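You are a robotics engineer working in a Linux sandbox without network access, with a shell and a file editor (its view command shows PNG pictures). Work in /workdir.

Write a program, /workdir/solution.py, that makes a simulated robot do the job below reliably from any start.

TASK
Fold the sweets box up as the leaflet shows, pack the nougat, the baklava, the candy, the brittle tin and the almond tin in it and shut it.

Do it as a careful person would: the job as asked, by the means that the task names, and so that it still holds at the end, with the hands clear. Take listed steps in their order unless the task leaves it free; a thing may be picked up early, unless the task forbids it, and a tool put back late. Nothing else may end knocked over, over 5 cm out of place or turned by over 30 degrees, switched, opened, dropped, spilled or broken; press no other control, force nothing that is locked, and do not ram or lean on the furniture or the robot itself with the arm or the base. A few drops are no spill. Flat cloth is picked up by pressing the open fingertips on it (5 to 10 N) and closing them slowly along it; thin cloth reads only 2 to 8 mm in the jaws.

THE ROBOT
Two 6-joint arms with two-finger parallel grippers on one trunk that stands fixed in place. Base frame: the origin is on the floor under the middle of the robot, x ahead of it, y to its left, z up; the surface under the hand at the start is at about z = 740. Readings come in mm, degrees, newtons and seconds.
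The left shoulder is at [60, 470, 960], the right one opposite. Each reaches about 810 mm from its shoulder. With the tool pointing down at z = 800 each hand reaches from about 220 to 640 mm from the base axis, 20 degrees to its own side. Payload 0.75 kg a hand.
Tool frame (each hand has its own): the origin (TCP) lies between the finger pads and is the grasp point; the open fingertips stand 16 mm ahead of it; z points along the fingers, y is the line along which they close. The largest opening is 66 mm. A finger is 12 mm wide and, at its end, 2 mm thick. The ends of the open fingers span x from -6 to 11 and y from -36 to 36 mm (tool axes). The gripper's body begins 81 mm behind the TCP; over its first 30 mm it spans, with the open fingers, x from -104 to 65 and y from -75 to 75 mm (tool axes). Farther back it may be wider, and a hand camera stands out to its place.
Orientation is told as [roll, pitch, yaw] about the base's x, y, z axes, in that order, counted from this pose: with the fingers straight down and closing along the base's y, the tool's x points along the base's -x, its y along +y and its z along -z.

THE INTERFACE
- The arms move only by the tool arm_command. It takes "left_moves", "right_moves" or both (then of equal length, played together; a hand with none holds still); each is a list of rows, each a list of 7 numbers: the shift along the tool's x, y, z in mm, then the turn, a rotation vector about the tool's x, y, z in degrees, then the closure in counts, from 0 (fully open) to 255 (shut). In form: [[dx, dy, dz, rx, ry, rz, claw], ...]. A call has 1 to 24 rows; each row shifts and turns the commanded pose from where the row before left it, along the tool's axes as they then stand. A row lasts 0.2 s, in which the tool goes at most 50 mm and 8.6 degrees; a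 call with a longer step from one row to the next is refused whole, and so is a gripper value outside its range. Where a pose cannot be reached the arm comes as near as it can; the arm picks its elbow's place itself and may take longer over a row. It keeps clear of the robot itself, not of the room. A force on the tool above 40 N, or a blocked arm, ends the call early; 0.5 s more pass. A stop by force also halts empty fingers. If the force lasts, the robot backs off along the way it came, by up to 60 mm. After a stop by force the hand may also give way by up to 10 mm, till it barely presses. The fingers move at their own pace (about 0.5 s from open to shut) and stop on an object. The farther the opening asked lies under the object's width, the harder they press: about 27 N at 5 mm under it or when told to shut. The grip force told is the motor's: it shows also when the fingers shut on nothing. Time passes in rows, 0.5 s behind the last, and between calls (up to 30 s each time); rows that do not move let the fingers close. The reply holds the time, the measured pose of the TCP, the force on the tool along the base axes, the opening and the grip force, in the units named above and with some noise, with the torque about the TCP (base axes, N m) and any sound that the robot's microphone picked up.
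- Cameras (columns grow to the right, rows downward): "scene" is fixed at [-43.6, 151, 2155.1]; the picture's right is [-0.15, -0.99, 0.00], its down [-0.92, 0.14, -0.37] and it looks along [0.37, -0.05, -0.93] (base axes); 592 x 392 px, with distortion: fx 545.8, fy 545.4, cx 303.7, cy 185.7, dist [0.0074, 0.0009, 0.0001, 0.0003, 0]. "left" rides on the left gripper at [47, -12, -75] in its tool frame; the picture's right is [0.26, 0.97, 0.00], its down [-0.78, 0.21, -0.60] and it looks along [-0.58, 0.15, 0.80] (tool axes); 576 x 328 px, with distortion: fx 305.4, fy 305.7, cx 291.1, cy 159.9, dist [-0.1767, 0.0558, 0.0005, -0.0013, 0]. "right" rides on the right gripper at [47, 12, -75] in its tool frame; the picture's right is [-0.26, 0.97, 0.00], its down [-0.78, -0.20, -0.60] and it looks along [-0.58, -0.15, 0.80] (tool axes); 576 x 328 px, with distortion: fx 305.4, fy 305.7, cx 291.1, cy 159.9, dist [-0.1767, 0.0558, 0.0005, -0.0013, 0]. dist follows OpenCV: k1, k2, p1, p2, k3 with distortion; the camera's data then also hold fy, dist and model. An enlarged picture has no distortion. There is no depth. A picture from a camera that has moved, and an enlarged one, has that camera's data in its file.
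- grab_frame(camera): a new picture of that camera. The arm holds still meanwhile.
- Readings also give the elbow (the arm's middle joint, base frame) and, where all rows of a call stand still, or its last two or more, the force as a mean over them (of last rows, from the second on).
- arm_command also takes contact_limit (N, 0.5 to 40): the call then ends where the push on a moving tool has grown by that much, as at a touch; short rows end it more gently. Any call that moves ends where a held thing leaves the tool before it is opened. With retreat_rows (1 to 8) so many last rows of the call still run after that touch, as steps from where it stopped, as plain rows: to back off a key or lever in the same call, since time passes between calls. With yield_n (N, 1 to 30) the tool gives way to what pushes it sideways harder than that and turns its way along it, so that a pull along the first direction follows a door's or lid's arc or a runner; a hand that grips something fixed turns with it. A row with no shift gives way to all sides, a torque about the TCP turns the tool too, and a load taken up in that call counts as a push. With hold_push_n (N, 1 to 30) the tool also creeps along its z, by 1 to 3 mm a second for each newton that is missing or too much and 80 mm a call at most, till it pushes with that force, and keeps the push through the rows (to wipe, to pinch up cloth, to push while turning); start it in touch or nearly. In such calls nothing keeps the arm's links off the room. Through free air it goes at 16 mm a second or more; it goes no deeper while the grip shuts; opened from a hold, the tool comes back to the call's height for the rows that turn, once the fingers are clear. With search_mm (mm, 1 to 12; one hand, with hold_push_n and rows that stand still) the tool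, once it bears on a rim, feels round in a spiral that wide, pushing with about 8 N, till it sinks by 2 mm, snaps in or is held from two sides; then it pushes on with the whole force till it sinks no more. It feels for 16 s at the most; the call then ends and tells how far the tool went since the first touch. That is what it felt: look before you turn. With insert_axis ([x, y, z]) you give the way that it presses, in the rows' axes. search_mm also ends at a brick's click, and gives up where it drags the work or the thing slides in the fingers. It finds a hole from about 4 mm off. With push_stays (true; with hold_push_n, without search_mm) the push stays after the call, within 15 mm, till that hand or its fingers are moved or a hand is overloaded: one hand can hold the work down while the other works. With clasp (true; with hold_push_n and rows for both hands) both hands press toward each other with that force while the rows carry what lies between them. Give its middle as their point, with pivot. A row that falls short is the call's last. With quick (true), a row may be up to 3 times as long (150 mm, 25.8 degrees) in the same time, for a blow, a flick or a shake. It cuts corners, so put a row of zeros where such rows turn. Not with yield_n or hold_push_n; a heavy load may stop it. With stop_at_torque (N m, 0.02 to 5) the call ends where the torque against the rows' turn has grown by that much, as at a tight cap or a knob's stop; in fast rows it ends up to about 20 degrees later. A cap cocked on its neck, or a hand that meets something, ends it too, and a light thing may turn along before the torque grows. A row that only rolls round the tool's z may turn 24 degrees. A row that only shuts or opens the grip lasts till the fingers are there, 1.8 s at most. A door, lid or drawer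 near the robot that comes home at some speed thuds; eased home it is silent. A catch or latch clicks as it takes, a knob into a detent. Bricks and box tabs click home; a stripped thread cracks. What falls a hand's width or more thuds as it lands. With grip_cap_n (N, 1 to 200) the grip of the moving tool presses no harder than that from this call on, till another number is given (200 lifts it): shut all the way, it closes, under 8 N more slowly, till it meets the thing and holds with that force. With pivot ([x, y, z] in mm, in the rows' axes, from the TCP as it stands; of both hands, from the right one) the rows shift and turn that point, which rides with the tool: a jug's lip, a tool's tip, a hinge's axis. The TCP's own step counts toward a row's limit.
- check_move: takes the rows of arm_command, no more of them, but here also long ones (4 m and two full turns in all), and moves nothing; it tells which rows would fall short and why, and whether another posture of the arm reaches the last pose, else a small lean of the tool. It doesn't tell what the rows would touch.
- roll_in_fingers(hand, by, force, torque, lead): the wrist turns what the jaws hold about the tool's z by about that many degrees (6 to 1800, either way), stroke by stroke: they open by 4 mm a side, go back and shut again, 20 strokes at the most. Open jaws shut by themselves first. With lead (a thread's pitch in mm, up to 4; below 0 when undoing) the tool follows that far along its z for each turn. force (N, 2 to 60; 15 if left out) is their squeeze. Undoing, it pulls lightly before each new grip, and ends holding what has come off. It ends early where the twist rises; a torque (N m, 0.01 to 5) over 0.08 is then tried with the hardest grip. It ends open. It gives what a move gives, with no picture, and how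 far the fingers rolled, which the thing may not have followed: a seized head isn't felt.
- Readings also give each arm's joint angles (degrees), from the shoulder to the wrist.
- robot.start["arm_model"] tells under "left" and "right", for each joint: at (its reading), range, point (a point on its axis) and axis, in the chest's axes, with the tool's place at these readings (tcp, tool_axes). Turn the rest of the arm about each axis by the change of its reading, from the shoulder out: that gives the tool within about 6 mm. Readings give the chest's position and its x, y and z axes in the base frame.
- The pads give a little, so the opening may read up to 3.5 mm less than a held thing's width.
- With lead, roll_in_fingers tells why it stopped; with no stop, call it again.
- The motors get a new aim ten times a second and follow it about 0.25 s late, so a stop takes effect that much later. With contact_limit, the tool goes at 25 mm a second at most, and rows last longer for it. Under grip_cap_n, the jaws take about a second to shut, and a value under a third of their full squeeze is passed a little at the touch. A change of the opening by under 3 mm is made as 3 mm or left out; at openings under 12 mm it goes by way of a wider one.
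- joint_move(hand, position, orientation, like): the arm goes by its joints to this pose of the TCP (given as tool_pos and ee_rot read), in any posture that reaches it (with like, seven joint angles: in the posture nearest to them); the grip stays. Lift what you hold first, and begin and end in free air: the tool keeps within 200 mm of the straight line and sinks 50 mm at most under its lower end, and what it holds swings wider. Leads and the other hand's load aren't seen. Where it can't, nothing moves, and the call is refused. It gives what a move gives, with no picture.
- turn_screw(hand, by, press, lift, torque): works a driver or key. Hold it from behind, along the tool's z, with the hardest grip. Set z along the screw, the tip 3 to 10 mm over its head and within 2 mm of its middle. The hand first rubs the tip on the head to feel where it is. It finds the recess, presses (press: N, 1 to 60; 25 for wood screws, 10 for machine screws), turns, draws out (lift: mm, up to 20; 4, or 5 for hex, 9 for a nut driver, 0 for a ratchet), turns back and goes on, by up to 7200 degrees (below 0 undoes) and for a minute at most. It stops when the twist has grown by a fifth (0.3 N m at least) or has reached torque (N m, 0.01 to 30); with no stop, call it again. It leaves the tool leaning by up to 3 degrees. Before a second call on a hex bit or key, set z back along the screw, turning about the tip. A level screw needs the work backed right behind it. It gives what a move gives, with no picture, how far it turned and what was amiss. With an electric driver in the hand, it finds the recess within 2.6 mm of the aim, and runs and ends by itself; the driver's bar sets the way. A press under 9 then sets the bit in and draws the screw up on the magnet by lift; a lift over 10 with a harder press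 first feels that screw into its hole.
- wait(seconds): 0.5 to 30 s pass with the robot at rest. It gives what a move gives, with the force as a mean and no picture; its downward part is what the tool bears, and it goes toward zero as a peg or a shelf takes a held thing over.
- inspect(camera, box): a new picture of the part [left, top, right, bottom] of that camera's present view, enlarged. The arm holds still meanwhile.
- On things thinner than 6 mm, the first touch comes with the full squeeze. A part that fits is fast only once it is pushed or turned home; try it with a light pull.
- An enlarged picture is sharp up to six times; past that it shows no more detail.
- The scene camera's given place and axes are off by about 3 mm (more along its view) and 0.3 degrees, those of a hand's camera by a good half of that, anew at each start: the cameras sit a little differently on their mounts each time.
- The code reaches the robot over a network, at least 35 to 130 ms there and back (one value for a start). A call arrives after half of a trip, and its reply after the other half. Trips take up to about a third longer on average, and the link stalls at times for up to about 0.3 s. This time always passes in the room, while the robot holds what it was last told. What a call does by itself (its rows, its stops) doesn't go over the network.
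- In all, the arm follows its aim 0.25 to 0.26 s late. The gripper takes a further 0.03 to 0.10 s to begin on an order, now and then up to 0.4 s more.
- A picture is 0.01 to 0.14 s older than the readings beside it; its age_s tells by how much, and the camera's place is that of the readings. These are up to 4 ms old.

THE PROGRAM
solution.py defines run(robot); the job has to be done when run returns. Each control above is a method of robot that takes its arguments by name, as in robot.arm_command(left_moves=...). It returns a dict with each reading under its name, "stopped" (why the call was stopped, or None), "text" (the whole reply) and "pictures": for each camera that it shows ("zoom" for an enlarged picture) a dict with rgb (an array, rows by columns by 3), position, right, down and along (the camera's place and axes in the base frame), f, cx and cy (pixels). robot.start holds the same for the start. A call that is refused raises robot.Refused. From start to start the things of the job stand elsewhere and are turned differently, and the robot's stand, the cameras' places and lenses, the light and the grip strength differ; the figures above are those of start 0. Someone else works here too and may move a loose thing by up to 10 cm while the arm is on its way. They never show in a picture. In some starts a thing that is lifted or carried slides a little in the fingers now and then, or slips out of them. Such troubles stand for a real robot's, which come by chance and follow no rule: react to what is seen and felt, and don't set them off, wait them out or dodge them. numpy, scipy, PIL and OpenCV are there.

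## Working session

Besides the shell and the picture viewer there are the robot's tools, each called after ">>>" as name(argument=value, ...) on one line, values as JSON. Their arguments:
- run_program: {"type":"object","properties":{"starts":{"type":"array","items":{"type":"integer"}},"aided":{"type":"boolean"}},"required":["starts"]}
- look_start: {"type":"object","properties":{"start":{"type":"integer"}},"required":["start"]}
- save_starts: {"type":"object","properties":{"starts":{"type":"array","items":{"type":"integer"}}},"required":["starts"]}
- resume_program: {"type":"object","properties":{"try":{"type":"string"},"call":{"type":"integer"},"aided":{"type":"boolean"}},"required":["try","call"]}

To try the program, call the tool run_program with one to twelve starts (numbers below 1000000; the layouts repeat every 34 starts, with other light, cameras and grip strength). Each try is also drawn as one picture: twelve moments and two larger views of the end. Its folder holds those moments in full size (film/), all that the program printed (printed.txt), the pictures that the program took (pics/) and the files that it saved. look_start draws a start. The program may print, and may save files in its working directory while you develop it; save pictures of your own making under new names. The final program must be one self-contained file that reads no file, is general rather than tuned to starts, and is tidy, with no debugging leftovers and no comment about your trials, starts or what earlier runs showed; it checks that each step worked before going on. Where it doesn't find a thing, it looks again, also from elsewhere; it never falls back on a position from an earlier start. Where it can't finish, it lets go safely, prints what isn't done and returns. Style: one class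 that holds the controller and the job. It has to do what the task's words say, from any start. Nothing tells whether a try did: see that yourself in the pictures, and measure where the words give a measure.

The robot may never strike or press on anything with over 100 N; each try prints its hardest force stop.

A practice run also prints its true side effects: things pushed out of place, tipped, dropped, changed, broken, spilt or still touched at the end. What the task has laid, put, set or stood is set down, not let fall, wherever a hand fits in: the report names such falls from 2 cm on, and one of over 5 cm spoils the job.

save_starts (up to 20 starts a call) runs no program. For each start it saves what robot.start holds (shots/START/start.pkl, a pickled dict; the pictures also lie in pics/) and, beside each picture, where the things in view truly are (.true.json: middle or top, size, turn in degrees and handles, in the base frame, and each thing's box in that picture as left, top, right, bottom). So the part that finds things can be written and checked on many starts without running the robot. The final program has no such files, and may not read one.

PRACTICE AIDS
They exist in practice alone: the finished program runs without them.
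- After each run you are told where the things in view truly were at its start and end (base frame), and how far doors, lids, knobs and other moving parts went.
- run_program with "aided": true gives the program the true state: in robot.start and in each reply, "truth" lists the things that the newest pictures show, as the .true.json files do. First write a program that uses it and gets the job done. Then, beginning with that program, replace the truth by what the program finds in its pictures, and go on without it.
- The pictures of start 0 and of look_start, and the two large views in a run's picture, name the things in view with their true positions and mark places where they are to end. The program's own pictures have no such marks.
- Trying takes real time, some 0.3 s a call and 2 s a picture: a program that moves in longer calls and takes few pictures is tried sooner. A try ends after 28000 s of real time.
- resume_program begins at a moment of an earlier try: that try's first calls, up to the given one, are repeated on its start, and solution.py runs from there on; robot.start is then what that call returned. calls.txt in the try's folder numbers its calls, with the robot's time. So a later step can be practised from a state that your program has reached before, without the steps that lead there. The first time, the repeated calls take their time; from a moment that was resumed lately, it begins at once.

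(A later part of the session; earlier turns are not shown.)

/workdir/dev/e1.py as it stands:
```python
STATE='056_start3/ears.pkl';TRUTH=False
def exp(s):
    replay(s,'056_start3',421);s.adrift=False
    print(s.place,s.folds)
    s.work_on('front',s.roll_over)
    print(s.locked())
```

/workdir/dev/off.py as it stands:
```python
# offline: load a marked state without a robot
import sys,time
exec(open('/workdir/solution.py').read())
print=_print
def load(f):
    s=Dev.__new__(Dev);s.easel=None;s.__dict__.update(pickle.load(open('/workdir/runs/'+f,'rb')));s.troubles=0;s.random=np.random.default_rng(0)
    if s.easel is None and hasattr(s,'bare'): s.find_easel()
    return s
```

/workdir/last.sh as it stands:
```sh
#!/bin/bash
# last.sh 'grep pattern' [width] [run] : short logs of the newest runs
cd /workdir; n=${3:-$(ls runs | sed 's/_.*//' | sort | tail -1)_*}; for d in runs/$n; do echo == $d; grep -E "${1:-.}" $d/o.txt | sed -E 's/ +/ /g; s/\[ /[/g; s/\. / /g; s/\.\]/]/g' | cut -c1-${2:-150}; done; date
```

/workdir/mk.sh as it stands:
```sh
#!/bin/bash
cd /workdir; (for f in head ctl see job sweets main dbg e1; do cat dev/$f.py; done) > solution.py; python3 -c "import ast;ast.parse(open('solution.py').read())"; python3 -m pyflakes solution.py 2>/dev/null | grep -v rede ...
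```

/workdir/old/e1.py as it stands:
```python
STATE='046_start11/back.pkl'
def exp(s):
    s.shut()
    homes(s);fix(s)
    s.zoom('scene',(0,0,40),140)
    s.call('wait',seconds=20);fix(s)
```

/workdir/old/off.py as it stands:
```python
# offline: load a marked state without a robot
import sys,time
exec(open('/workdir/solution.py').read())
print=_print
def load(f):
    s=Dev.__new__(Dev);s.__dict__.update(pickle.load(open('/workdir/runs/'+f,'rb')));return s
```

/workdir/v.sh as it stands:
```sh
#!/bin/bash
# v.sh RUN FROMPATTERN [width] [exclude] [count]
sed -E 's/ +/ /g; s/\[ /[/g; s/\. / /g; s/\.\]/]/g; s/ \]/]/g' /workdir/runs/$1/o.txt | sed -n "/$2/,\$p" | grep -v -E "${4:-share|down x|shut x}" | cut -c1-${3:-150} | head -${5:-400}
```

>>> resume_program(try="056_start3", call=421, aided=true)

```text
start 3: the program ran to its end; ended at 754 s after 52 calls; force stops 1, the hardest at 40 N; side effects: none; picture: runs/058_start3/film.png
truly, at the start (base frame, mm): sweets box middle [423.0, -103.0, 741.0], turned 21.0 degrees; nougat middle [331.0, 434.0, 750.0], turned 170.0 degrees; sweets box inside top [422.0, -101.0, 743.0], turned 21.0 degrees; baklava middle [628.0, 374.0, 750.0], turned 176.0 degrees; candy middle [586.0, 287.0, 750.0], turned -53.0 degrees; brittle tin middle [580.0, -418.0, 750.0], turned 142.0 degrees; almond tin middle [492.0, -411.0, 750.0], turned 4.0 degrees; sweets box left front ear middle [360.0, -244.0, 741.0], turned to -0.0 degrees (shut 90.0, open 0.0); sweets box left side middle [321.0, -142.0, 741.0], turned to 0.0 degrees (shut 90.0, open 0.0); sweets box front wall middle [462.0, -205.0, 741.0], turned to -0.0 degrees (shut 90.0, open 0.0); sweets box wall top middle [472.0, -231.0, 741.0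], turned to -0.0 degrees (shut 90.0, open 0.0); sweets box inner wall middle [482.0, -258.0, 741.0], turned to -0.0 degrees (shut 90.0, open 0.0); sweets box lid middle [347.0, 96.0, 741.0], turned to -0.0 degrees (shut 90.0, open 0.0); sweets box lid flap middle [311.0, 189.0, 741.0], turned to 0.0 degrees (shut 90.0, open 0.0); sweets box left back ear middle [282.0, -40.0, 741.0], turned to 0.0 degrees (shut 90.0, open 0.0); sweets box right lid wing middle [438.0, 135.0, 741.0], turned to 0.0 degrees (shut 90.0, open 0.0)
truly, at the end (base frame, mm): sweets box middle [400.0, -76.0, 741.0], turned -3.0 degrees; nougat middle [331.0, 434.0, 750.0], turned 170.0 degrees; sweets box inside top [400.0, -74.0, 743.0], turned -3.0 degrees; baklava middle [628.0, 374.0, 750.0], turned 176.0 degrees; candy middle [586.0, 287.0, 750.0], turned -53.0 degrees; brittle tin middle [580.0, -418.0, 750.0], turned 142.0 degrees; almond tin middle [492.0, -411.0, 750.0], turned 4.0 degrees; sweets box lid flap middle [416.0, 236.0, 742.0], turned to 0.2 degrees (shut 90.0, open 0.0); sweets box wall top middle [396.0, -157.0, 792.0], turned to 78.1 degrees (shut 90.0, open 0.0); sweets box front wall middle [395.0, -160.0, 767.0], turned to 89.6 degrees (shut 90.0, open 0.0); sweets box lid middle [411.0, 137.0, 741.0], turned to -0.0 degrees (shut 90.0, open 0.0); sweets box inner wall middle [396.0, -153.0, 768.0], turned to 100.9 degrees (shut 90.0, open 0.0); sweets box right lid wing middle [510.0, 135.0, 742.0], turned to 0.6 degrees (shut 90.0, open 0.0); sweets box left lid wing middle [313.0, 145.0, 742.0], turned to 0.2 degrees (shut 90.0, open 0.0); sweets box right back ear middle [490.0, 28.0, 766.0], turned to -0.9 degrees (shut 90.0, open 0.0); sweets box right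 side middle [484.0, -81.0, 767.0], turned to 88.8 degrees (shut 90.0, open 0.0)
truly, parts that move: sweets box left front ear turns from 90 (shut) to 0 (open) degrees: -0 at the start, -20.1 to 138.8 on the way, 89.6 at the end; sweets box left side turns from 90 (shut) to 0 (open) degrees: 0 at the start, 0 to 143.4 on the way, 88.8 at the end; sweets box front wall turns from 90 (shut) to 0 (open) degrees: -0 at the start, -0.2 to 90.9 on the way, 89.6 at the end; sweets box wall top turns from 90 (shut) to 0 (open) degrees: -0 at the start, -0.1 to 79.5 on the way, 78.1 at the end; sweets box inner wall turns from 90 (shut) to 0 (open) degrees: -0 at the start, -0 to 122.9 on the way, 100.9 at the end; sweets box lid turns from 90 (shut) to 0 (open) degrees: -0 at the start, -0.1 to 0.1 on the way, -0 at the end; sweets box lid flap turns from 90 (shut) to 0 (open) degrees: 0 at the start, 0 to 0.3 on the way, 0.2 at the end; sweets box left back ear turns from 90 (shut) to 0 (open) degrees: 0 at the start, -20.1 to 0.3 on the way, -7.8 at the end
```

```bash
cd /workdir; ./v.sh 058_start3 '.' 200 'xx' 30 | sed -E 's/ (side|bear|wing|lid|flap|back)[-+]?=[-0-9.]+//g'
```

```text
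easel (np.float32(0.9576951), (np.float64(645.0), np.float64(50.0), -2))
[397 -71.9 -2] {'floor': 0.0, 'front': np.float64(50.81827130439908), 'rim': np.float64(17.068036186630497), 'inner': np.float64(94.19171910290781), 'back': 0.0, 'lid': 0.0, 'flap': 0.0, ('side', 1): 
plan front 16.3 [18 12] right [0 0.8 -0.6] [16.3 -1.3] [0.1 36.3 5.6] [0 -0.6 -0.8] 66.0
438 v 198.0520177292916 tip [25.1 -67.2 39.5] e [0.1 2.7 1.1] F [-1.5 -4 0.5] w 41.3 | 398 -74 741 -2.0 rim=33.8 inner=71.7 front=86.5 fear+=100.8 fear-=89.0
 resumed 439
 resumed 440
441 v 234.0260088646458 tip [24.4 -72.5 26.7] e [-0.6 0.4 -1.4] F [6.5 4.1 -0.1] w 24.6 | 398 -75 741 -2.0 rim=43.5 inner=104.4 front=88.7 fear+=89.4 fear-=89.4
 resumed 442
443 v 270.0 tip [24.4 -78.4 23.6] e [-0.6 2.7 1.4] F [0.1 -0.2 8.7] w 8.1 | 398 -74 741 -2.0 inner=119.7 rim=59.7 front=90.5 fear+=90.0 fear-=90.0
446 squeezed [397.1 -69.6 -2] tip [24.3 -80.8 23.6] e [-0.7 2.6 1.4] F [-1.2 0.5 6] w 8.5 | 398 -74 742 -2.0 inner=119.0 rim=60.5 front=90.5 fear+=90.0 fear-=90.0
presser 11.4 [0.4 -0.4 -0.8]
456 press 19 w 9.1 tip [-64.5 -77.7 55.2] e [-0.3 0.8 -1.4] F [2 -3.7 15.7] w 0.0 | 399 -75 741 -3.0 inner=109.1 rim=70.9 front=90.4 fear+=89.9 fear-=89.9
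458 press 24 click, click w 9.2 tip [-64.7 -77.3 54.3] e [-0.5 1.2 -2.3] F [0.2 -2 21.5] w 0.0 | 399 -75 742 -3.0 inner=100.9 front=90.5 rim=79.5 fear+=90.0 fear-=90.0
 share 0.65
473 SEE [397.8 -72.8 -3.1] err [-2.1 3.3 -0] front=89(90)(89)(89)
True
MARK end call 473 t 753.5 real 743
```

```bash
cd /workdir; printf 'STATE=None;TRUTH=False\ndef exp(s): s.work()\n' > dev/e1.py; ./mk.sh; timeout 300 python3 dev/mock.py 10 2>&1 | tail -4 | cut -c1-200
```

```text
  File "<string>", line 1055, in lies_flat
  File "<string>", line 936, in shift_box
  File "<string>", line 882, in shown
TypeError: 'NoneType' object is not subscriptable
```

```bash
cd /workdir; grep -n "def observe\|observe=" dev/mock.py; sed -i '0,/    def observe/s//    def lies_flat(s,h): return True\n    def observe/' dev/mock.py; timeout 300 python3 dev/mock.py 10 2>&1 | tail -6 | cut -c1-200
```

```text
22:    def observe(s,moved=()): s.stand_by();s.step_aside()
transfer candy 5.9 [ 0.5 -0.5 -0.8] [ 0.6 -0.  -0.8]
transfer brittle tin 16.7 [ 0.  0. -1.] [ 0.  0. -1.]
transfer almond tin 12.3 [ 0.1  0.  -1. ] [-0.   0.1 -1. ]
plan back 12.9 [18.  0.] left [ 0.  -0.7 -0.7] [12.9 -3. ] [  0.  -76.8  56.7] [ 0.   0.7 -0.7] 0
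The box is folded, packed and shut.
rows 4168 cpu 31
```

>>> run_program(starts=[36,35,40,10,11,7,8,9,12,13], aided=true)

```text
start 36: the program ran to its end; ended at 1912 s after 1117 calls; force stops 0; side effects: none; picture: runs/059_start36/film.png
truly, at the start (base frame, mm): sweets box middle [303.0, -140.0, 741.0], turned 3.0 degrees; nougat middle [383.0, 300.0, 750.0], turned -71.0 degrees; sweets box inside top [302.0, -139.0, 743.0], turned 3.0 degrees; baklava middle [519.0, 355.0, 750.0], turned -150.0 degrees; candy middle [454.0, 217.0, 750.0], turned -14.0 degrees; brittle tin middle [315.0, -461.0, 750.0], turned -64.0 degrees; almond tin middle [511.0, -445.0, 750.0], turned -58.0 degrees; sweets box right front ear middle [418.0, -244.0, 741.0], turned to -0.0 degrees (shut 90.0, open 0.0); sweets box front wall middle [309.0, -250.0, 741.0], turned to -0.0 degrees (shut 90.0, open 0.0); sweets box wall top middle [311.0, -278.0, 741.0], turned to -0.0 degrees (shut 90.0, open 0.0); sweets box right lid wing middle [388.0, 82.0, 741.0], turned to 0.0 degrees (shut 90.0, open 0.0); sweets box inner wall middle [312.0, -306.0, 741.0], turned to -0.0 degrees (shut 90.0, open 0.0); sweets box lid middle [290.0, 72.0, 741.0], turned to 0.0 degrees (shut 90.0, open 0.0); sweets box right side middle [412.0, -134.0, 741.0], turned to 0.0 degrees (shut 90.0, open 0.0); sweets box lid flap middle [284.0, 172.0, 741.0], turned to 0.0 degrees (shut 90.0, open 0.0); sweets box back wall middle [296.0, -31.0, 741.0], turned to -0.0 degrees (shut 90.0, open 0.0)
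truly, at the end (base frame, mm): sweets box middle [397.0, -12.0, 741.0], turned -3.0 degrees; nougat middle [348.0, 17.0, 753.0], turned -93.0 degrees; sweets box inside top [397.0, -10.0, 743.0], turned -3.0 degrees; baklava middle [401.0, 12.0, 753.0], turned -93.0 degrees; candy middle [444.0, 13.0, 753.0], turned -93.0 degrees; brittle tin middle [362.0, -49.0, 753.0], turned -15.0 degrees; almond tin middle [426.0, -49.0, 753.0], turned 7.0 degrees; sweets box wall top middle [393.0, -92.0, 792.0], turned to 74.9 degrees (shut 90.0, open 0.0); sweets box right front ear middle [447.0, -95.0, 767.0], turned to 89.6 degrees (shut 90.0, open 0.0); sweets box front wall middle [392.0, -96.0, 767.0], turned to 89.7 degrees (shut 90.0, open 0.0); sweets box inner wall middle [393.0, -89.0, 769.0], turned to 104.0 degrees (shut 90.0, open 0.0); sweets box lid middle [397.0, -7.0, 788.0], turned to 92.4 degrees (shut 90.0, open 0.0); sweets box right side middle [481.0, -16.0, 767.0], turned to 89.5 degrees (shut 90.0, open 0.0); sweets box right lid wing middle [477.0, -13.0, 769.0], turned to 88.3 degrees (shut 90.0, open 0.0); sweets box back wall middle [401.0, 72.0, 767.0], turned to 90.0 degrees (shut 90.0, open 0.0); sweets box right back ear middle [457.0, 66.0, 767.0], turned to 89.6 degrees (shut 90.0, open 0.0)
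truly, parts that move: sweets box right front ear turns from 90 (shut) to 0 (open) degrees: -0 at the start, -13.3 to 142.5 on the way, 89.6 at the end; sweets box front wall turns from 90 (shut) to 0 (open) degrees: -0 at the start, -0.5 to 91.1 on the way, 89.7 at the end; sweets box wall top turns from 90 (shut) to 0 (open) degrees: -0 at the start, -0.8 to 83.3 on the way, 74.9 at the end; sweets box right lid wing turns from 90 (shut) to 0 (open) degrees: 0 at the start, 0 to 149.3 on the way, 88.3 at the end; sweets box inner wall turns from 90 (shut) to 0 (open) degrees: -0 at the start, -0 to 122.8 on the way, 104 at the end; sweets box lid turns from 90 (shut) to 0 (open) degrees: 0 at the start, -0.1 to 92.4 on the way, 92.4 at the end; sweets box right side turns from 90 (shut) to 0 (open) degrees: 0 at the start, 0 to 141 on the way, 89.5 at the end; sweets box lid flap turns from 90 (shut) to 0 (open) degrees: 0 at the start, 0 to 132.6 on the way, 87.8 at the end

start 35: the program ran to its end; ended at 1869 s after 1064 calls; force stops 0; side effects: none; picture: runs/059_start35/film.png
truly, at the start (base frame, mm): sweets box middle [428.0, -40.0, 741.0], turned -3.0 degrees; nougat middle [507.0, 357.0, 750.0], turned 92.0 degrees; sweets box inside top [428.0, -38.0, 743.0], turned -3.0 degrees; baklava middle [657.0, 304.0, 750.0], turned 46.0 degrees; candy middle [648.0, 418.0, 750.0], turned -111.0 degrees; brittle tin middle [354.0, -309.0, 750.0], turned -163.0 degrees; almond tin middle [518.0, -294.0, 750.0], turned -60.0 degrees; sweets box left lid wing middle [341.0, 182.0, 741.0], turned to 0.0 degrees (shut 90.0, open 0.0); sweets box left front ear middle [313.0, -144.0, 741.0], turned to -0.0 degrees (shut 90.0, open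 0.0); sweets box left back ear middle [325.0, 74.0, 741.0], turned to 0.0 degrees (shut 90.0, open 0.0); sweets box front wall middle [422.0, -149.0, 741.0], turned to -0.0 degrees (shut 90.0, open 0.0); sweets box wall top middle [420.0, -178.0, 741.0], turned to -0.0 degrees (shut 90.0, open 0.0); sweets box lid middle [440.0, 173.0, 741.0], turned to 0.0 degrees (shut 90.0, open 0.0); sweets box inner wall middle [419.0, -206.0, 741.0], turned to 0.0 degrees (shut 90.0, open 0.0); sweets box left side middle [319.0, -34.0, 741.0], turned to 0.0 degrees (shut 90.0, open 0.0); sweets box back wall middle [434.0, 69.0, 741.0], turned to -0.0 degrees (shut 90.0, open 0.0)
truly, at the end (base frame, mm): sweets box middle [398.0, -10.0, 741.0], turned 1.0 degrees; nougat middle [345.0, 18.0, 753.0], turned 90.0 degrees; sweets box inside top [398.0, -8.0, 743.0], turned 1.0 degrees; baklava middle [391.0, 15.0, 753.0], turned 91.0 degrees; candy middle [441.0, 16.0, 753.0], turned -89.0 degrees; brittle tin middle [367.0, -44.0, 753.0], turned -142.0 degrees; almond tin middle [428.0, -46.0, 753.0], turned -24.0 degrees; sweets box wall top middle [399.0, -91.0, 792.0], turned to 79.6 degrees (shut 90.0, open 0.0); sweets box front wall middle [399.0, -94.0, 767.0], turned to 89.5 degrees (shut 90.0, open 0.0); sweets box lid flap middle [398.0, -82.0, 774.0], turned to 88.0 degrees (shut 90.0, open 0.0); sweets box inner wall middle [398.0, -87.0, 768.0], turned to 99.4 degrees (shut 90.0, open 0.0); sweets box lid middle [398.0, -2.0, 793.0], turned to 91.5 degrees (shut 90.0, open 0.0); sweets box right lid wing middle [477.0, -5.0, 774.0], turned to 90.5 degrees (shut 90.0, open 0.0); sweets box right side middle [482.0, -9.0, 767.0], turned to 89.5 degrees (shut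 90.0, open 0.0); sweets box right back ear middle [453.0, 72.0, 767.0], turned to 89.4 degrees (shut 90.0, open 0.0); sweets box back wall middle [397.0, 76.0, 767.0], turned to 87.4 degrees (shut 90.0, open 0.0)
truly, parts that move: sweets box left lid wing turns from 90 (shut) to 0 (open) degrees: 0 at the start, 0 to 160.9 on the way, 90.3 at the end; sweets box left front ear turns from 90 (shut) to 0 (open) degrees: -0 at the start, -15.1 to 142.8 on the way, 89.6 at the end; sweets box left back ear turns from 90 (shut) to 0 (open) degrees: 0 at the start, -15 to 143.8 on the way, 89.4 at the end; sweets box front wall turns from 90 (shut) to 0 (open) degrees: -0 at the start, -0.2 to 90.9 on the way, 89.5 at the end; sweets box wall top turns from 90 (shut) to 0 (open) degrees: -0 at the start, -0.2 to 81.9 on the way, 79.6 at the end; sweets box lid turns from 90 (shut) to 0 (open) degrees: 0 at the start, -0.8 to 92.2 on the way, 91.5 at the end; sweets box inner wall turns from 90 (shut) to 0 (open) degrees: 0 at the start, 0 to 122.7 on the way, 99.4 at the end; sweets box left side turns from 90 (shut) to 0 (open) degrees: 0 at the start, 0 to 141.8 on the way, 89.5 at the end

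start 40: the program ran to its end; ended at 1851 s after 998 calls; force stops 0; side effects: none; picture: runs/059_start40/film.png
truly, at the start (base frame, mm): sweets box middle [399.0, -68.0, 741.0], turned 21.0 degrees; nougat middle [361.0, 519.0, 750.0], turned -159.0 degrees; sweets box inside top [398.0, -66.0, 743.0], turned 21.0 degrees; baklava middle [676.0, 336.0, 750.0], turned -5.0 degrees; candy middle [454.0, 353.0, 750.0], turned 44.0 degrees; brittle tin middle [434.0, -457.0, 750.0], turned 131.0 degrees; almond tin middle [477.0, -344.0, 750.0], turned 132.0 degrees; sweets box right lid wing middle [412.0, 170.0, 741.0], turned to 0.0 degrees (shut 90.0, open 0.0); sweets box lid flap middle [285.0, 223.0, 741.0], turned to 0.0 degrees (shut 90.0, open 0.0); sweets box lid middle [321.0, 131.0, 741.0], turned to -0.0 degrees (shut 90.0, open 0.0); sweets box right back ear middle [461.0, 73.0, 741.0], turned to 0.0 degrees (shut 90.0, open 0.0); sweets box left side middle [297.0, -107.0, 741.0], turned to 0.0 degrees (shut 90.0, open 0.0); sweets box left back ear middle [258.0, -6.0, 741.0], turned to 0.0 degrees (shut 90.0, open 0.0); sweets box back wall middle [359.0, 34.0, 741.0], turned to -0.0 degrees (shut 90.0, open 0.0); sweets box left lid wing middle [228.0, 98.0, 741.0], turned to 0.0 degrees (shut 90.0, open 0.0); sweets box left front ear middle [337.0, -210.0, 741.0], turned to -0.0 degrees (shut 90.0, open 0.0)
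truly, at the end (base frame, mm): sweets box middle [390.0, -11.0, 741.0], turned 2.0 degrees; nougat middle [339.0, 11.0, 753.0], turned -89.0 degrees; sweets box inside top [390.0, -9.0, 743.0], turned 2.0 degrees; baklava middle [386.0, 15.0, 753.0], turned -89.0 degrees; candy middle [432.0, 18.0, 753.0], turned 92.0 degrees; brittle tin middle [359.0, -50.0, 753.0], turned -169.0 degrees; almond tin middle [420.0, -49.0, 753.0], turned 172.0 degrees; sweets box wall top middle [393.0, -92.0, 792.0], turned to 76.7 degrees (shut 90.0, open 0.0); sweets box front wall middle [393.0, -95.0, 767.0], turned to 89.6 degrees (shut 90.0, open 0.0); sweets box inner wall middle [393.0, -88.0, 768.0], turned to 102.3 degrees (shut 90.0, open 0.0); sweets box lid flap middle [393.0, -83.0, 772.0], turned to 87.4 degrees (shut 90.0, open 0.0); sweets box lid middle [390.0, -4.0, 792.0], turned to 92.3 degrees (shut 90.0, open 0.0); sweets box right lid wing middle [469.0, -4.0, 773.0], turned to 91.1 degrees (shut 90.0, open 0.0); sweets box right side middle [474.0, -8.0, 767.0], turned to 89.5 degrees (shut 90.0, open 0.0); sweets box right back ear middle [443.0, 72.0, 767.0], turned to 89.4 degrees (shut 90.0, open 0.0); sweets box back wall middle [387.0, 74.0, 767.0], turned to 87.4 degrees (shut 90.0, open 0.0)
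truly, parts that move: sweets box right lid wing turns from 90 (shut) to 0 (open) degrees: 0 at the start, 0 to 154.1 on the way, 91.1 at the end; sweets box lid flap turns from 90 (shut) to 0 (open) degrees: 0 at the start, 0 to 132.3 on the way, 87.4 at the end; sweets box lid turns from 90 (shut) to 0 (open) degrees: -0 at the start, -0.5 to 92.9 on the way, 92.3 at the end; sweets box right back ear turns from 90 (shut) to 0 (open) degrees: 0 at the start, -11.4 to 144.9 on the way, 89.4 at the end; sweets box left side turns from 90 (shut) to 0 (open) degrees: 0 at the start, 0 to 144 on the way, 89.5 at the end; sweets box left back ear turns from 90 (shut) to 0 (open) degrees: 0 at the start, -21.8 to 141.2 on the way, 89.4 at the end; sweets box back wall turns from 90 (shut) to 0 (open) degrees: -0 at the start, -0.9 to 90.1 on the way, 87.4 at the end; sweets box left lid wing turns from 90 (shut) to 0 (open) degrees: 0 at the start, 0 to 152.2 on the way, 89.2 at the end

start 10: the program ran to its end; ended at 1977 s after 1182 calls; force stops 1, the hardest at 40 N; side effects: none; picture: runs/059_start10/film.png
truly, at the start (base frame, mm): sweets box middle [433.0, -131.0, 741.0], turned 6.0 degrees; nougat middle [568.0, 225.0, 750.0], turned -166.0 degrees; sweets box inside top [433.0, -129.0, 743.0], turned 6.0 degrees; baklava middle [422.0, 321.0, 750.0], turned 78.0 degrees; candy middle [704.0, 298.0, 750.0], turned -155.0 degrees; brittle tin middle [615.0, -404.0, 750.0], turned 37.0 degrees; almond tin middle [630.0, -302.0, 750.0], turned 75.0 degrees; sweets box left side middle [324.0, -143.0, 741.0], turned to -0.0 degrees (shut 90.0, open 0.0); sweets box left back ear middle [312.0, -35.0, 741.0], turned to 0.0 degrees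 (shut 90.0, open 0.0); sweets box left front ear middle [337.0, -252.0, 741.0], turned to -0.0 degrees (shut 90.0, open 0.0); sweets box front wall middle [445.0, -240.0, 741.0], turned to -0.0 degrees (shut 90.0, open 0.0); sweets box back wall middle [421.0, -22.0, 741.0], turned to -0.0 degrees (shut 90.0, open 0.0); sweets box wall top middle [448.0, -268.0, 741.0], turned to -0.0 degrees (shut 90.0, open 0.0); sweets box inner wall middle [451.0, -295.0, 741.0], turned to -0.0 degrees (shut 90.0, open 0.0); sweets box right side middle [541.0, -119.0, 741.0], turned to 0.0 degrees (shut 90.0, open 0.0); sweets box left lid wing middle [311.0, 73.0, 741.0], turned to 0.0 degrees (shut 90.0, open 0.0)
truly, at the end (base frame, mm): sweets box middle [411.0, -15.0, 741.0], turned -1.0 degrees; nougat middle [361.0, 14.0, 753.0], turned 89.0 degrees; sweets box inside top [411.0, -13.0, 743.0], turned -1.0 degrees; baklava middle [409.0, 11.0, 753.0], turned 89.0 degrees; candy middle [457.0, 11.0, 753.0], turned -91.0 degrees; brittle tin middle [380.0, -53.0, 753.0], turned 119.0 degrees; almond tin middle [439.0, -53.0, 753.0], turned -43.0 degrees; sweets box wall top middle [410.0, -96.0, 792.0], turned to 77.1 degrees (shut 90.0, open 0.0); sweets box front wall middle [410.0, -99.0, 767.0], turned to 89.6 degrees (shut 90.0, open 0.0); sweets box inner wall middle [410.0, -92.0, 768.0], turned to 101.8 degrees (shut 90.0, open 0.0); sweets box lid middle [412.0, -10.0, 788.0], turned to 92.4 degrees (shut 90.0, open 0.0); sweets box right lid wing middle [489.0, -14.0, 769.0], turned to 95.3 degrees (shut 90.0, open 0.0); sweets box right side middle [496.0, -16.0, 767.0], turned to 89.5 degrees (shut 90.0, open 0.0); sweets box back wall middle [413.0, 69.0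, 767.0], turned to 90.0 degrees (shut 90.0, open 0.0); sweets box right back ear middle [469.0, 65.0, 767.0], turned to 89.6 degrees (shut 90.0, open 0.0); sweets box left lid wing middle [331.0, -11.0, 769.0], turned to 88.4 degrees (shut 90.0, open 0.0)
truly, parts that move: sweets box left side turns from 90 (shut) to 0 (open) degrees: -0 at the start, -0 to 141.5 on the way, 89.5 at the end; sweets box left back ear turns from 90 (shut) to 0 (open) degrees: 0 at the start, -14.3 to 143.2 on the way, 89.6 at the end; sweets box left front ear turns from 90 (shut) to 0 (open) degrees: -0 at the start, -14.3 to 139.2 on the way, 89.6 at the end; sweets box front wall turns from 90 (shut) to 0 (open) degrees: -0 at the start, -0.2 to 90.8 on the way, 89.6 at the end; sweets box back wall turns from 90 (shut) to 0 (open) degrees: -0 at the start, -1.1 to 90.4 on the way, 90 at the end; sweets box wall top turns from 90 (shut) to 0 (open) degrees: -0 at the start, -0.2 to 81.4 on the way, 77.1 at the end; sweets box inner wall turns from 90 (shut) to 0 (open) degrees: -0 at the start, -0.1 to 123 on the way, 101.8 at the end; sweets box right side turns from 90 (shut) to 0 (open) degrees: 0 at the start, 0 to 141.7 on the way, 89.5 at the end

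start 11: the program ran to its end; ended at 1447 s after 830 calls; force stops 0; side effects: none; picture: runs/059_start11/film.png
truly, at the start (base frame, mm): sweets box middle [406.0, 5.0, 741.0], turned 2.0 degrees; nougat middle [379.0, 410.0, 750.0], turned -50.0 degrees; sweets box inside top [406.0, 7.0, 743.0], turned 2.0 degrees; baklava middle [578.0, 377.0, 750.0], turned 137.0 degrees; candy middle [650.0, 348.0, 750.0], turned -89.0 degrees; brittle tin middle [679.0, -324.0, 750.0], turned 46.0 degrees; almond tin middle [353.0, -310.0, 750.0], turned 44.0 degrees; sweets box left front ear middle [301.0, -109.0, 741.0], turned to -0.0 degrees (shut 90.0, open 0.0); sweets box front wall middle [410.0, -104.0, 741.0], turned to -0.0 degrees (shut 90.0, open 0.0); sweets box left side middle [297.0, 1.0, 741.0], turned to 0.0 degrees (shut 90.0, open 0.0); sweets box wall top middle [411.0, -132.0, 741.0], turned to -0.0 degrees (shut 90.0, open 0.0); sweets box inner wall middle [412.0, -160.0, 741.0], turned to -0.0 degrees (shut 90.0, open 0.0); sweets box right front ear middle [519.0, -101.0, 741.0], turned to -0.0 degrees (shut 90.0, open 0.0); sweets box left back ear middle [293.0, 110.0, 741.0], turned to 0.0 degrees (shut 90.0, open 0.0); sweets box right side middle [515.0, 9.0, 741.0], turned to 0.0 degrees (shut 90.0, open 0.0); sweets box back wall middle [402.0, 114.0, 741.0], turned to -0.0 degrees (shut 90.0, open 0.0)
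truly, at the end (base frame, mm): sweets box middle [406.0, -77.0, 741.0], turned 2.0 degrees; nougat middle [379.0, 410.0, 750.0], turned -50.0 degrees; sweets box inside top [406.0, -75.0, 743.0], turned 2.0 degrees; baklava middle [578.0, 377.0, 750.0], turned 137.0 degrees; candy middle [650.0, 348.0, 750.0], turned -89.0 degrees; brittle tin middle [679.0, -324.0, 750.0], turned 46.0 degrees; almond tin middle [424.0, -374.0, 750.0], turned 32.0 degrees; sweets box wall top middle [409.0, -158.0, 792.0], turned to 78.3 degrees (shut 90.0, open 0.0); sweets box left lid wing middle [317.0, 137.0, 761.0], turned to 86.0 degrees (shut 90.0, open 0.0); sweets box left front ear middle [353.0, -160.0, 767.0], turned to 89.6 degrees (shut 90.0, open 0.0); sweets box front wall middle [409.0, -161.0, 767.0], turned to 89.5 degrees (shut 90.0, open 0.0); sweets box inner wall middle [408.0, -154.0, 768.0], turned to 100.7 degrees (shut 90.0, open 0.0); sweets box lid middle [398.0, 136.0, 741.0], turned to -0.0 degrees (shut 90.0, open 0.0); sweets box left side middle [321.0, -80.0, 767.0], turned to 88.6 degrees (shut 90.0, open 0.0); sweets box lid flap middle [395.0, 235.0, 744.0], turned to 8.2 degrees (shut 90.0, open 0.0); sweets box left back ear middle [346.0, 6.0, 767.0], turned to 81.6 degrees (shut 90.0, open 0.0)
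truly, parts that move: sweets box left front ear turns from 90 (shut) to 0 (open) degrees: -0 at the start, -19.2 to 141.3 on the way, 89.6 at the end; sweets box front wall turns from 90 (shut) to 0 (open) degrees: -0 at the start, -0.4 to 90.8 on the way, 89.5 at the end; sweets box left side turns from 90 (shut) to 0 (open) degrees: 0 at the start, 0 to 143.1 on the way, 88.6 at the end; sweets box wall top turns from 90 (shut) to 0 (open) degrees: -0 at the start, -0.2 to 79.8 on the way, 78.3 at the end; sweets box inner wall turns from 90 (shut) to 0 (open) degrees: -0 at the start, -0 to 122.9 on the way, 100.7 at the end; sweets box right front ear turns from 90 (shut) to 0 (open) degrees: -0 at the start, -16.6 to 138.5 on the way, 89.6 at the end; sweets box left back ear turns from 90 (shut) to 0 (open) degrees: 0 at the start, -19.2 to 143.6 on the way, 81.6 at the end; sweets box right side turns from 90 (shut) to 0 (open) degrees: 0 at the start, 0 to 142.2 on the way, 88.6 at the end

start 7: the program ran to its end; ended at 2146 s after 1244 calls; force stops 0; side effects: none; picture: runs/059_start7/film.png
truly, at the start (base frame, mm): sweets box middle [457.0, -113.0, 741.0], turned 36.0 degrees; nougat middle [585.0, 304.0, 750.0], turned 9.0 degrees; sweets box inside top [456.0, -111.0, 743.0], turned 36.0 degrees; baklava middle [565.0, 401.0, 750.0], turned 62.0 degrees; candy middle [440.0, 248.0, 750.0], turned 5.0 degrees; brittle tin middle [571.0, -394.0, 750.0], turned -145.0 degrees; almond tin middle [340.0, -349.0, 750.0], turned -32.0 degrees; sweets box left back ear middle [305.0, -89.0, 741.0], turned to 0.0 degrees (shut 90.0, open 0.0); sweets box left side middle [369.0, -177.0, 741.0], turned to 0.0 degrees (shut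 90.0, open 0.0); sweets box back wall middle [392.0, -24.0, 741.0], turned to -0.0 degrees (shut 90.0, open 0.0); sweets box lid flap middle [272.0, 140.0, 741.0], turned to 0.0 degrees (shut 90.0, open 0.0); sweets box lid middle [331.0, 60.0, 741.0], turned to -0.0 degrees (shut 90.0, open 0.0); sweets box left lid wing middle [249.0, 4.0, 741.0], turned to 0.0 degrees (shut 90.0, open 0.0); sweets box right lid wing middle [409.0, 121.0, 741.0], turned to 0.0 degrees (shut 90.0, open 0.0); sweets box left front ear middle [434.0, -266.0, 741.0], turned to -0.0 degrees (shut 90.0, open 0.0); sweets box front wall middle [522.0, -201.0, 741.0], turned to -0.0 degrees (shut 90.0, open 0.0)
truly, at the end (base frame, mm): sweets box middle [388.0, -17.0, 741.0], turned -1.0 degrees; nougat middle [339.0, 12.0, 753.0], turned 89.0 degrees; sweets box inside top [388.0, -15.0, 743.0], turned -1.0 degrees; baklava middle [385.0, 12.0, 753.0], turned 89.0 degrees; candy middle [429.0, 13.0, 753.0], turned -91.0 degrees; brittle tin middle [356.0, -53.0, 753.0], turned -69.0 degrees; almond tin middle [417.0, -51.0, 753.0], turned 5.0 degrees; sweets box wall top middle [387.0, -98.0, 792.0], turned to 82.0 degrees (shut 90.0, open 0.0); sweets box front wall middle [387.0, -101.0, 767.0], turned to 89.5 degrees (shut 90.0, open 0.0); sweets box inner wall middle [387.0, -94.0, 768.0], turned to 97.1 degrees (shut 90.0, open 0.0); sweets box lid flap middle [387.0, -89.0, 771.0], turned to 87.0 degrees (shut 90.0, open 0.0); sweets box lid middle [388.0, -10.0, 791.0], turned to 92.7 degrees (shut 90.0, open 0.0); sweets box right lid wing middle [467.0, -14.0, 772.0], turned to 92.1 degrees (shut 90.0, open 0.0); sweets box right side middle [472.0, -18.0, 767.0], turned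 to 89.6 degrees (shut 90.0, open 0.0); sweets box back wall middle [389.0, 68.0, 767.0], turned to 87.5 degrees (shut 90.0, open 0.0); sweets box right back ear middle [446.0, 63.0, 767.0], turned to 89.4 degrees (shut 90.0, open 0.0)
truly, parts that move: sweets box left back ear turns from 90 (shut) to 0 (open) degrees: 0 at the start, -18.6 to 144.1 on the way, 89.4 at the end; sweets box left side turns from 90 (shut) to 0 (open) degrees: 0 at the start, 0 to 142.8 on the way, 89.6 at the end; sweets box back wall turns from 90 (shut) to 0 (open) degrees: -0 at the start, -1.1 to 90.5 on the way, 87.5 at the end; sweets box lid flap turns from 90 (shut) to 0 (open) degrees: 0 at the start, 0 to 135.5 on the way, 87 at the end; sweets box lid turns from 90 (shut) to 0 (open) degrees: -0 at the start, -0.6 to 93.1 on the way, 92.7 at the end; sweets box left lid wing turns from 90 (shut) to 0 (open) degrees: 0 at the start, 0 to 146 on the way, 87.9 at the end; sweets box right lid wing turns from 90 (shut) to 0 (open) degrees: 0 at the start, 0 to 155.8 on the way, 92.1 at the end; sweets box left front ear turns from 90 (shut) to 0 (open) degrees: -0 at the start, -18.7 to 140 on the way, 89.6 at the end

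start 8: the program ran to its end; ended at 1714 s after 1014 calls; force stops 0; side effects: none; picture: runs/059_start8/film.png
truly, at the start (base frame, mm): sweets box middle [441.0, 46.0, 741.0], turned 28.0 degrees; nougat middle [506.0, 397.0, 750.0], turned -5.0 degrees; sweets box inside top [441.0, 47.0, 743.0], turned 28.0 degrees; baklava middle [548.0, 292.0, 750.0], turned 43.0 degrees; candy middle [632.0, 431.0, 750.0], turned -73.0 degrees; brittle tin middle [363.0, -302.0, 750.0], turned 104.0 degrees; almond tin middle [349.0, -422.0, 750.0], turned -95.0 degrees; sweets box lid middle [342.0, 235.0, 741.0], turned to -0.0 degrees (shut 90.0, open 0.0); sweets box right lid wing middle [428.0, 283.0, 741.0], turned to 0.0 degrees (shut 90.0, open 0.0); sweets box back wall middle [390.0, 143.0, 741.0], turned to -0.0 degrees (shut 90.0, open 0.0); sweets box right back ear middle [487.0, 193.0, 741.0], turned to 0.0 degrees (shut 90.0, open 0.0); sweets box left front ear middle [396.0, -102.0, 741.0], turned to -0.0 degrees (shut 90.0, open 0.0); sweets box left lid wing middle [253.0, 191.0, 741.0], turned to 0.0 degrees (shut 90.0, open 0.0); sweets box lid flap middle [295.0, 322.0, 741.0], turned to 0.0 degrees (shut 90.0, open 0.0); sweets box left back ear middle [294.0, 91.0, 741.0], turned to 0.0 degrees (shut 90.0, open 0.0); sweets box left side middle [345.0, -5.0, 741.0], turned to 0.0 degrees (shut 90.0, open 0.0)
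truly, at the end (base frame, mm): sweets box middle [392.0, -10.0, 741.0], turned -1.0 degrees; nougat middle [341.0, 17.0, 753.0], turned 89.0 degrees; sweets box inside top [392.0, -9.0, 743.0], turned -1.0 degrees; baklava middle [393.0, 16.0, 753.0], turned 89.0 degrees; candy middle [439.0, 11.0, 753.0], turned -91.0 degrees; brittle tin middle [359.0, -45.0, 753.0], turned 163.0 degrees; almond tin middle [420.0, -50.0, 753.0], turned -28.0 degrees; sweets box wall top middle [391.0, -91.0, 792.0], turned to 77.1 degrees (shut 90.0, open 0.0); sweets box front wall middle [391.0, -95.0, 767.0], turned to 89.6 degrees (shut 90.0, open 0.0); sweets box lid flap middle [391.0, -83.0, 774.0], turned to 87.9 degrees (shut 90.0, open 0.0); sweets box inner wall middle [391.0, -87.0, 768.0], turned to 101.9 degrees (shut 90.0, open 0.0); sweets box lid middle [392.0, -3.0, 793.0], turned to 91.7 degrees (shut 90.0, open 0.0); sweets box right lid wing middle [471.0, -8.0, 773.0], turned to 90.1 degrees (shut 90.0, open 0.0); sweets box right side middle [476.0, -11.0, 767.0], turned to 89.5 degrees (shut 90.0, open 0.0); sweets box right back ear middle [449.0, 70.0, 767.0], turned to 89.4 degrees (shut 90.0, open 0.0); sweets box back wall middle [393.0, 75.0, 767.0], turned to 87.4 degrees (shut 90.0, open 0.0)
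truly, parts that move: sweets box lid turns from 90 (shut) to 0 (open) degrees: -0 at the start, -0.1 to 92.4 on the way, 91.7 at the end; sweets box right lid wing turns from 90 (shut) to 0 (open) degrees: 0 at the start, 0 to 152.8 on the way, 90.1 at the end; sweets box back wall turns from 90 (shut) to 0 (open) degrees: -0 at the start, -0.4 to 90.4 on the way, 87.4 at the end; sweets box right back ear turns from 90 (shut) to 0 (open) degrees: 0 at the start, -16.8 to 145.3 on the way, 89.4 at the end; sweets box left front ear turns from 90 (shut) to 0 (open) degrees: -0 at the start, -20.7 to 140.2 on the way, 89.6 at the end; sweets box left lid wing turns from 90 (shut) to 0 (open) degrees: 0 at the start, 0 to 155.4 on the way, 90.6 at the end; sweets box lid flap turns from 90 (shut) to 0 (open) degrees: 0 at the start, 0 to 138.9 on the way, 87.9 at the end; sweets box left back ear turns from 90 (shut) to 0 (open) degrees: 0 at the start, -20.7 to 141.6 on the way, 89.4 at the end

start 9: the program ran to its end; ended at 1847 s after 1113 calls; force stops 1, the hardest at 40 N; side effects: none; picture: runs/059_start9/film.png
truly, at the start (base frame, mm): sweets box middle [458.0, -49.0, 741.0], turned 24.0 degrees; nougat middle [297.0, 427.0, 750.0], turned -116.0 degrees; sweets box inside top [457.0, -47.0, 743.0], turned 24.0 degrees; baklava middle [289.0, 294.0, 750.0], turned -174.0 degrees; candy middle [552.0, 343.0, 750.0], turned 44.0 degrees; brittle tin middle [332.0, -477.0, 750.0], turned -177.0 degrees; almond tin middle [504.0, -327.0, 750.0], turned 84.0 degrees; sweets box lid middle [371.0, 146.0, 741.0], turned to 0.0 degrees (shut 90.0, open 0.0); sweets box right lid wing middle [460.0, 189.0, 741.0], turned to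 0.0 degrees (shut 90.0, open 0.0); sweets box lid flap middle [331.0, 237.0, 741.0], turned to 0.0 degrees (shut 90.0, open 0.0); sweets box left lid wing middle [280.0, 109.0, 741.0], turned to 0.0 degrees (shut 90.0, open 0.0); sweets box back wall middle [413.0, 51.0, 741.0], turned to -0.0 degrees (shut 90.0, open 0.0); sweets box left side middle [358.0, -93.0, 741.0], turned to 0.0 degrees (shut 90.0, open 0.0); sweets box right back ear middle [513.0, 95.0, 741.0], turned to 0.0 degrees (shut 90.0, open 0.0); sweets box left front ear middle [403.0, -193.0, 741.0], turned to -0.0 degrees (shut 90.0, open 0.0); sweets box left back ear middle [314.0, 6.0, 741.0], turned to 0.0 degrees (shut 90.0, open 0.0)
truly, at the end (base frame, mm): sweets box middle [392.0, -14.0, 741.0], turned -2.0 degrees; nougat middle [340.0, 16.0, 753.0], turned -93.0 degrees; sweets box inside top [392.0, -12.0, 743.0], turned -2.0 degrees; baklava middle [392.0, 11.0, 753.0], turned 87.0 degrees; candy middle [436.0, 7.0, 753.0], turned 87.0 degrees; brittle tin middle [354.0, -52.0, 753.0], turned -91.0 degrees; almond tin middle [419.0, -55.0, 753.0], turned 162.0 degrees; sweets box wall top middle [388.0, -94.0, 792.0], turned to 74.9 degrees (shut 90.0, open 0.0); sweets box front wall middle [388.0, -98.0, 767.0], turned to 89.7 degrees (shut 90.0, open 0.0); sweets box inner wall middle [389.0, -91.0, 769.0], turned to 104.0 degrees (shut 90.0, open 0.0); sweets box lid middle [392.0, -9.0, 788.0], turned to 92.4 degrees (shut 90.0, open 0.0); sweets box right side middle [476.0, -17.0, 767.0], turned to 89.5 degrees (shut 90.0, open 0.0); sweets box right lid wing middle [471.0, -14.0, 769.0], turned to 91.6 degrees (shut 90.0, open 0.0); sweets box back wall middle [395.0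, 70.0, 767.0], turned to 90.0 degrees (shut 90.0, open 0.0); sweets box right back ear middle [451.0, 65.0, 767.0], turned to 89.6 degrees (shut 90.0, open 0.0); sweets box left lid wing middle [312.0, -8.0, 769.0], turned to 90.0 degrees (shut 90.0, open 0.0)
truly, parts that move: sweets box lid turns from 90 (shut) to 0 (open) degrees: 0 at the start, -0.1 to 92.4 on the way, 92.4 at the end; sweets box right lid wing turns from 90 (shut) to 0 (open) degrees: 0 at the start, 0 to 154.8 on the way, 91.6 at the end; sweets box lid flap turns from 90 (shut) to 0 (open) degrees: 0 at the start, 0 to 133 on the way, 87.8 at the end; sweets box left lid wing turns from 90 (shut) to 0 (open) degrees: 0 at the start, 0 to 165.6 on the way, 90 at the end; sweets box back wall turns from 90 (shut) to 0 (open) degrees: -0 at the start, -1 to 90.4 on the way, 90 at the end; sweets box left side turns from 90 (shut) to 0 (open) degrees: 0 at the start, 0 to 141.2 on the way, 89.5 at the end; sweets box right back ear turns from 90 (shut) to 0 (open) degrees: 0 at the start, -13.4 to 143.3 on the way, 89.6 at the end; sweets box left front ear turns from 90 (shut) to 0 (open) degrees: -0 at the start, -13.9 to 135.6 on the way, 89.6 at the end

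start 12: the program ran to its end; ended at 1832 s after 1051 calls; force stops 0; side effects: none; picture: runs/059_start12/film.png
truly, at the start (base frame, mm): sweets box middle [352.0, -75.0, 741.0], turned 7.0 degrees; nougat middle [471.0, 313.0, 750.0], turned 66.0 degrees; sweets box inside top [352.0, -74.0, 743.0], turned 7.0 degrees; baklava middle [548.0, 388.0, 750.0], turned -70.0 degrees; candy middle [339.0, 408.0, 750.0], turned -136.0 degrees; brittle tin middle [543.0, -276.0, 750.0], turned 5.0 degrees; almond tin middle [243.0, -345.0, 750.0], turned 63.0 degrees; sweets box right lid wing middle [424.0, 152.0, 741.0], turned to 0.0 degrees (shut 90.0, open 0.0); sweets box lid middle [326.0, 136.0, 741.0], turned to 0.0 degrees (shut 90.0, open 0.0); sweets box lid flap middle [314.0, 235.0, 741.0], turned to 0.0 degrees (shut 90.0, open 0.0); sweets box front wall middle [366.0, -184.0, 741.0], turned to -0.0 degrees (shut 90.0, open 0.0); sweets box left side middle [244.0, -89.0, 741.0], turned to 0.0 degrees (shut 90.0, open 0.0); sweets box right side middle [461.0, -62.0, 741.0], turned to 0.0 degrees (shut 90.0, open 0.0); sweets box wall top middle [369.0, -212.0, 741.0], turned to -0.0 degrees (shut 90.0, open 0.0); sweets box back wall middle [339.0, 33.0, 741.0], turned to -0.0 degrees (shut 90.0, open 0.0); sweets box left front ear middle [258.0, -198.0, 741.0], turned to -0.0 degrees (shut 90.0, open 0.0)
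truly, at the end (base frame, mm): sweets box middle [393.0, -11.0, 741.0], turned 0.0 degrees; nougat middle [342.0, 17.0, 753.0], turned -92.0 degrees; sweets box inside top [393.0, -9.0, 743.0], turned 0.0 degrees; baklava middle [392.0, 13.0, 753.0], turned -90.0 degrees; candy middle [441.0, 11.0, 753.0], turned 91.0 degrees; brittle tin middle [359.0, -48.0, 753.0], turned 73.0 degrees; almond tin middle [424.0, -47.0, 753.0], turned -162.0 degrees; sweets box wall top middle [394.0, -92.0, 792.0], turned to 77.7 degrees (shut 90.0, open 0.0); sweets box right front ear middle [449.0, -91.0, 767.0], turned to 89.6 degrees (shut 90.0, open 0.0); sweets box front wall middle [394.0, -95.0, 767.0], turned to 89.6 degrees (shut 90.0, open 0.0); sweets box lid flap middle [394.0, -84.0, 773.0], turned to 87.7 degrees (shut 90.0, open 0.0); sweets box inner wall middle [394.0, -88.0, 768.0], turned to 101.3 degrees (shut 90.0, open 0.0); sweets box lid middle [393.0, -4.0, 792.0], turned to 91.9 degrees (shut 90.0, open 0.0); sweets box right lid wing middle [471.0, -7.0, 773.0], turned to 94.7 degrees (shut 90.0, open 0.0); sweets box right side middle [477.0, -10.0, 767.0], turned to 89.5 degrees (shut 90.0, open 0.0); sweets box right back ear middle [449.0, 70.0, 767.0], turned to 89.4 degrees (shut 90.0, open 0.0)
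truly, parts that move: sweets box right lid wing turns from 90 (shut) to 0 (open) degrees: 0 at the start, 0 to 160 on the way, 94.7 at the end; sweets box lid turns from 90 (shut) to 0 (open) degrees: 0 at the start, -0.7 to 92.7 on the way, 91.9 at the end; sweets box lid flap turns from 90 (shut) to 0 (open) degrees: 0 at the start, 0 to 132.4 on the way, 87.7 at the end; sweets box front wall turns from 90 (shut) to 0 (open) degrees: -0 at the start, -0.2 to 90.8 on the way, 89.6 at the end; sweets box left side turns from 90 (shut) to 0 (open) degrees: 0 at the start, 0 to 143.4 on the way, 89.5 at the end; sweets box right side turns from 90 (shut) to 0 (open) degrees: 0 at the start, 0 to 142.2 on the way, 89.5 at the end; sweets box wall top turns from 90 (shut) to 0 (open) degrees: -0 at the start, -0.1 to 79.6 on the way, 77.7 at the end; sweets box back wall turns from 90 (shut) to 0 (open) degrees: -0 at the start, -1.4 to 89.8 on the way, 87.4 at the end

start 13: the program ran to its end; ended at 2066 s after 1167 calls; force stops 1, the hardest at 40 N; side effects: none; picture: runs/059_start13/film.png
truly, at the start (base frame, mm): sweets box middle [439.0, -18.0, 741.0], turned 34.0 degrees; nougat middle [393.0, 342.0, 750.0], turned 157.0 degrees; sweets box inside top [438.0, -16.0, 743.0], turned 34.0 degrees; baklava middle [500.0, 255.0, 750.0], turned 99.0 degrees; candy middle [601.0, 288.0, 750.0], turned 5.0 degrees; brittle tin middle [344.0, -522.0, 750.0], turned -15.0 degrees; almond tin middle [459.0, -278.0, 750.0], turned -2.0 degrees; sweets box lid middle [320.0, 159.0, 741.0], turned to 0.0 degrees (shut 90.0, open 0.0); sweets box back wall middle [378.0, 73.0, 741.0], turned to -0.0 degrees (shut 90.0, open 0.0);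 sweets box left side middle [348.0, -78.0, 741.0], turned to 0.0 degrees (shut 90.0, open 0.0); sweets box left lid wing middle [236.0, 107.0, 741.0], turned to 0.0 degrees (shut 90.0, open 0.0); sweets box left front ear middle [410.0, -170.0, 741.0], turned to -0.0 degrees (shut 90.0, open 0.0); sweets box right lid wing middle [400.0, 217.0, 741.0], turned to 0.0 degrees (shut 90.0, open 0.0); sweets box left back ear middle [288.0, 12.0, 741.0], turned to 0.0 degrees (shut 90.0, open 0.0); sweets box lid flap middle [264.0, 242.0, 741.0], turned to 0.0 degrees (shut 90.0, open 0.0); sweets box right back ear middle [469.0, 134.0, 741.0], turned to 0.0 degrees (shut 90.0, open 0.0)
truly, at the end (base frame, mm): sweets box middle [398.0, -10.0, 741.0], turned 1.0 degrees; nougat middle [344.0, 17.0, 753.0], turned 88.0 degrees; sweets box inside top [398.0, -8.0, 743.0], turned 1.0 degrees; baklava middle [395.0, 17.0, 753.0], turned 91.0 degrees; candy middle [442.0, 18.0, 753.0], turned 90.0 degrees; brittle tin middle [366.0, -48.0, 753.0], turned 85.0 degrees; almond tin middle [428.0, -45.0, 753.0], turned 45.0 degrees; sweets box wall top middle [399.0, -91.0, 792.0], turned to 74.8 degrees (shut 90.0, open 0.0); sweets box front wall middle [399.0, -94.0, 767.0], turned to 89.7 degrees (shut 90.0, open 0.0); sweets box inner wall middle [399.0, -87.0, 769.0], turned to 104.1 degrees (shut 90.0, open 0.0); sweets box lid middle [398.0, -5.0, 788.0], turned to 92.4 degrees (shut 90.0, open 0.0); sweets box right side middle [482.0, -8.0, 767.0], turned to 89.5 degrees (shut 90.0, open 0.0); sweets box right lid wing middle [477.0, -6.0, 769.0], turned to 89.7 degrees (shut 90.0, open 0.0); sweets box right back ear middle [452.0, 72.0, 767.0], turned to 89.6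 degrees (shut 90.0, open 0.0); sweets box back wall middle [396.0, 74.0, 767.0], turned to 90.0 degrees (shut 90.0, open 0.0); sweets box left lid wing middle [318.0, -9.0, 769.0], turned to 88.4 degrees (shut 90.0, open 0.0)
truly, parts that move: sweets box lid turns from 90 (shut) to 0 (open) degrees: 0 at the start, -0.3 to 92.4 on the way, 92.4 at the end; sweets box back wall turns from 90 (shut) to 0 (open) degrees: -0 at the start, -0.7 to 90.4 on the way, 90 at the end; sweets box left side turns from 90 (shut) to 0 (open) degrees: 0 at the start, 0 to 141.8 on the way, 89.5 at the end; sweets box left lid wing turns from 90 (shut) to 0 (open) degrees: 0 at the start, 0 to 149.6 on the way, 88.4 at the end; sweets box left front ear turns from 90 (shut) to 0 (open) degrees: -0 at the start, -15 to 140.7 on the way, 89.6 at the end; sweets box right lid wing turns from 90 (shut) to 0 (open) degrees: 0 at the start, 0 to 152 on the way, 89.7 at the end; sweets box left back ear turns from 90 (shut) to 0 (open) degrees: 0 at the start, -15 to 141 on the way, 89.6 at the end; sweets box lid flap turns from 90 (shut) to 0 (open) degrees: 0 at the start, 0 to 133.2 on the way, 87.8 at the end
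```

```bash
cd /workdir; ./last.sh 'Trouble|Stopped|tight|unstick|Traceback|Error' 110; for k in runs/059_*; do echo $(grep -h "^  flat" $k/o.txt | awk '{print $2}'); done
```

```text
== runs/059_start10
Trouble: stopped in row 9 (right hand): the force on the tool passed its limit at 40 N (the readings are from 
== runs/059_start11
Stopped, because the flap does not stay up Not done: the back wall and the lid, packing, shutting.
== runs/059_start12
== runs/059_start13
Trouble: the nougat is not where it was
Trouble: stopped in row 9 (right hand): the force on the tool passed its limit at 40 N (the readings are from 
Trouble: the baklava slipped out
== runs/059_start35
== runs/059_start36
Trouble: the nougat slipped out
Trouble: the nougat slipped out
Trouble: the almond tin slipped out
== runs/059_start40
== runs/059_start7
== runs/059_start8
== runs/059_start9
Trouble: stopped in row 5 (right hand): the force on the tool passed its limit at 40 N (the readings are from 
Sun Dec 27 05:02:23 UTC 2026
0.62 0.60 0.63 0.63 0.52 0.51 0.51 0.52
0.74 0.75 0.71 0.68 0.57 0.55 0.53 0.54
0.88 0.69 0.88 0.70 0.59 0.59 0.55 0.54 0.54
0.86 0.88 0.72 0.55 0.56 0.54 0.53
0.86 0.93 0.78 0.89 0.79 0.57 0.57 0.57
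0.88 0.93 0.85 0.70 0.57 0.59 0.52 0.55
0.75 0.75 0.71 0.64 0.49 0.50 0.46 0.49
0.76 0.78 0.73 0.76 0.64 0.57 0.57 0.56
0.78 0.79 0.75 0.66 0.55 0.57 0.55 0.54
0.86 0.74 0.89 0.73 0.55 0.53 0.52
```

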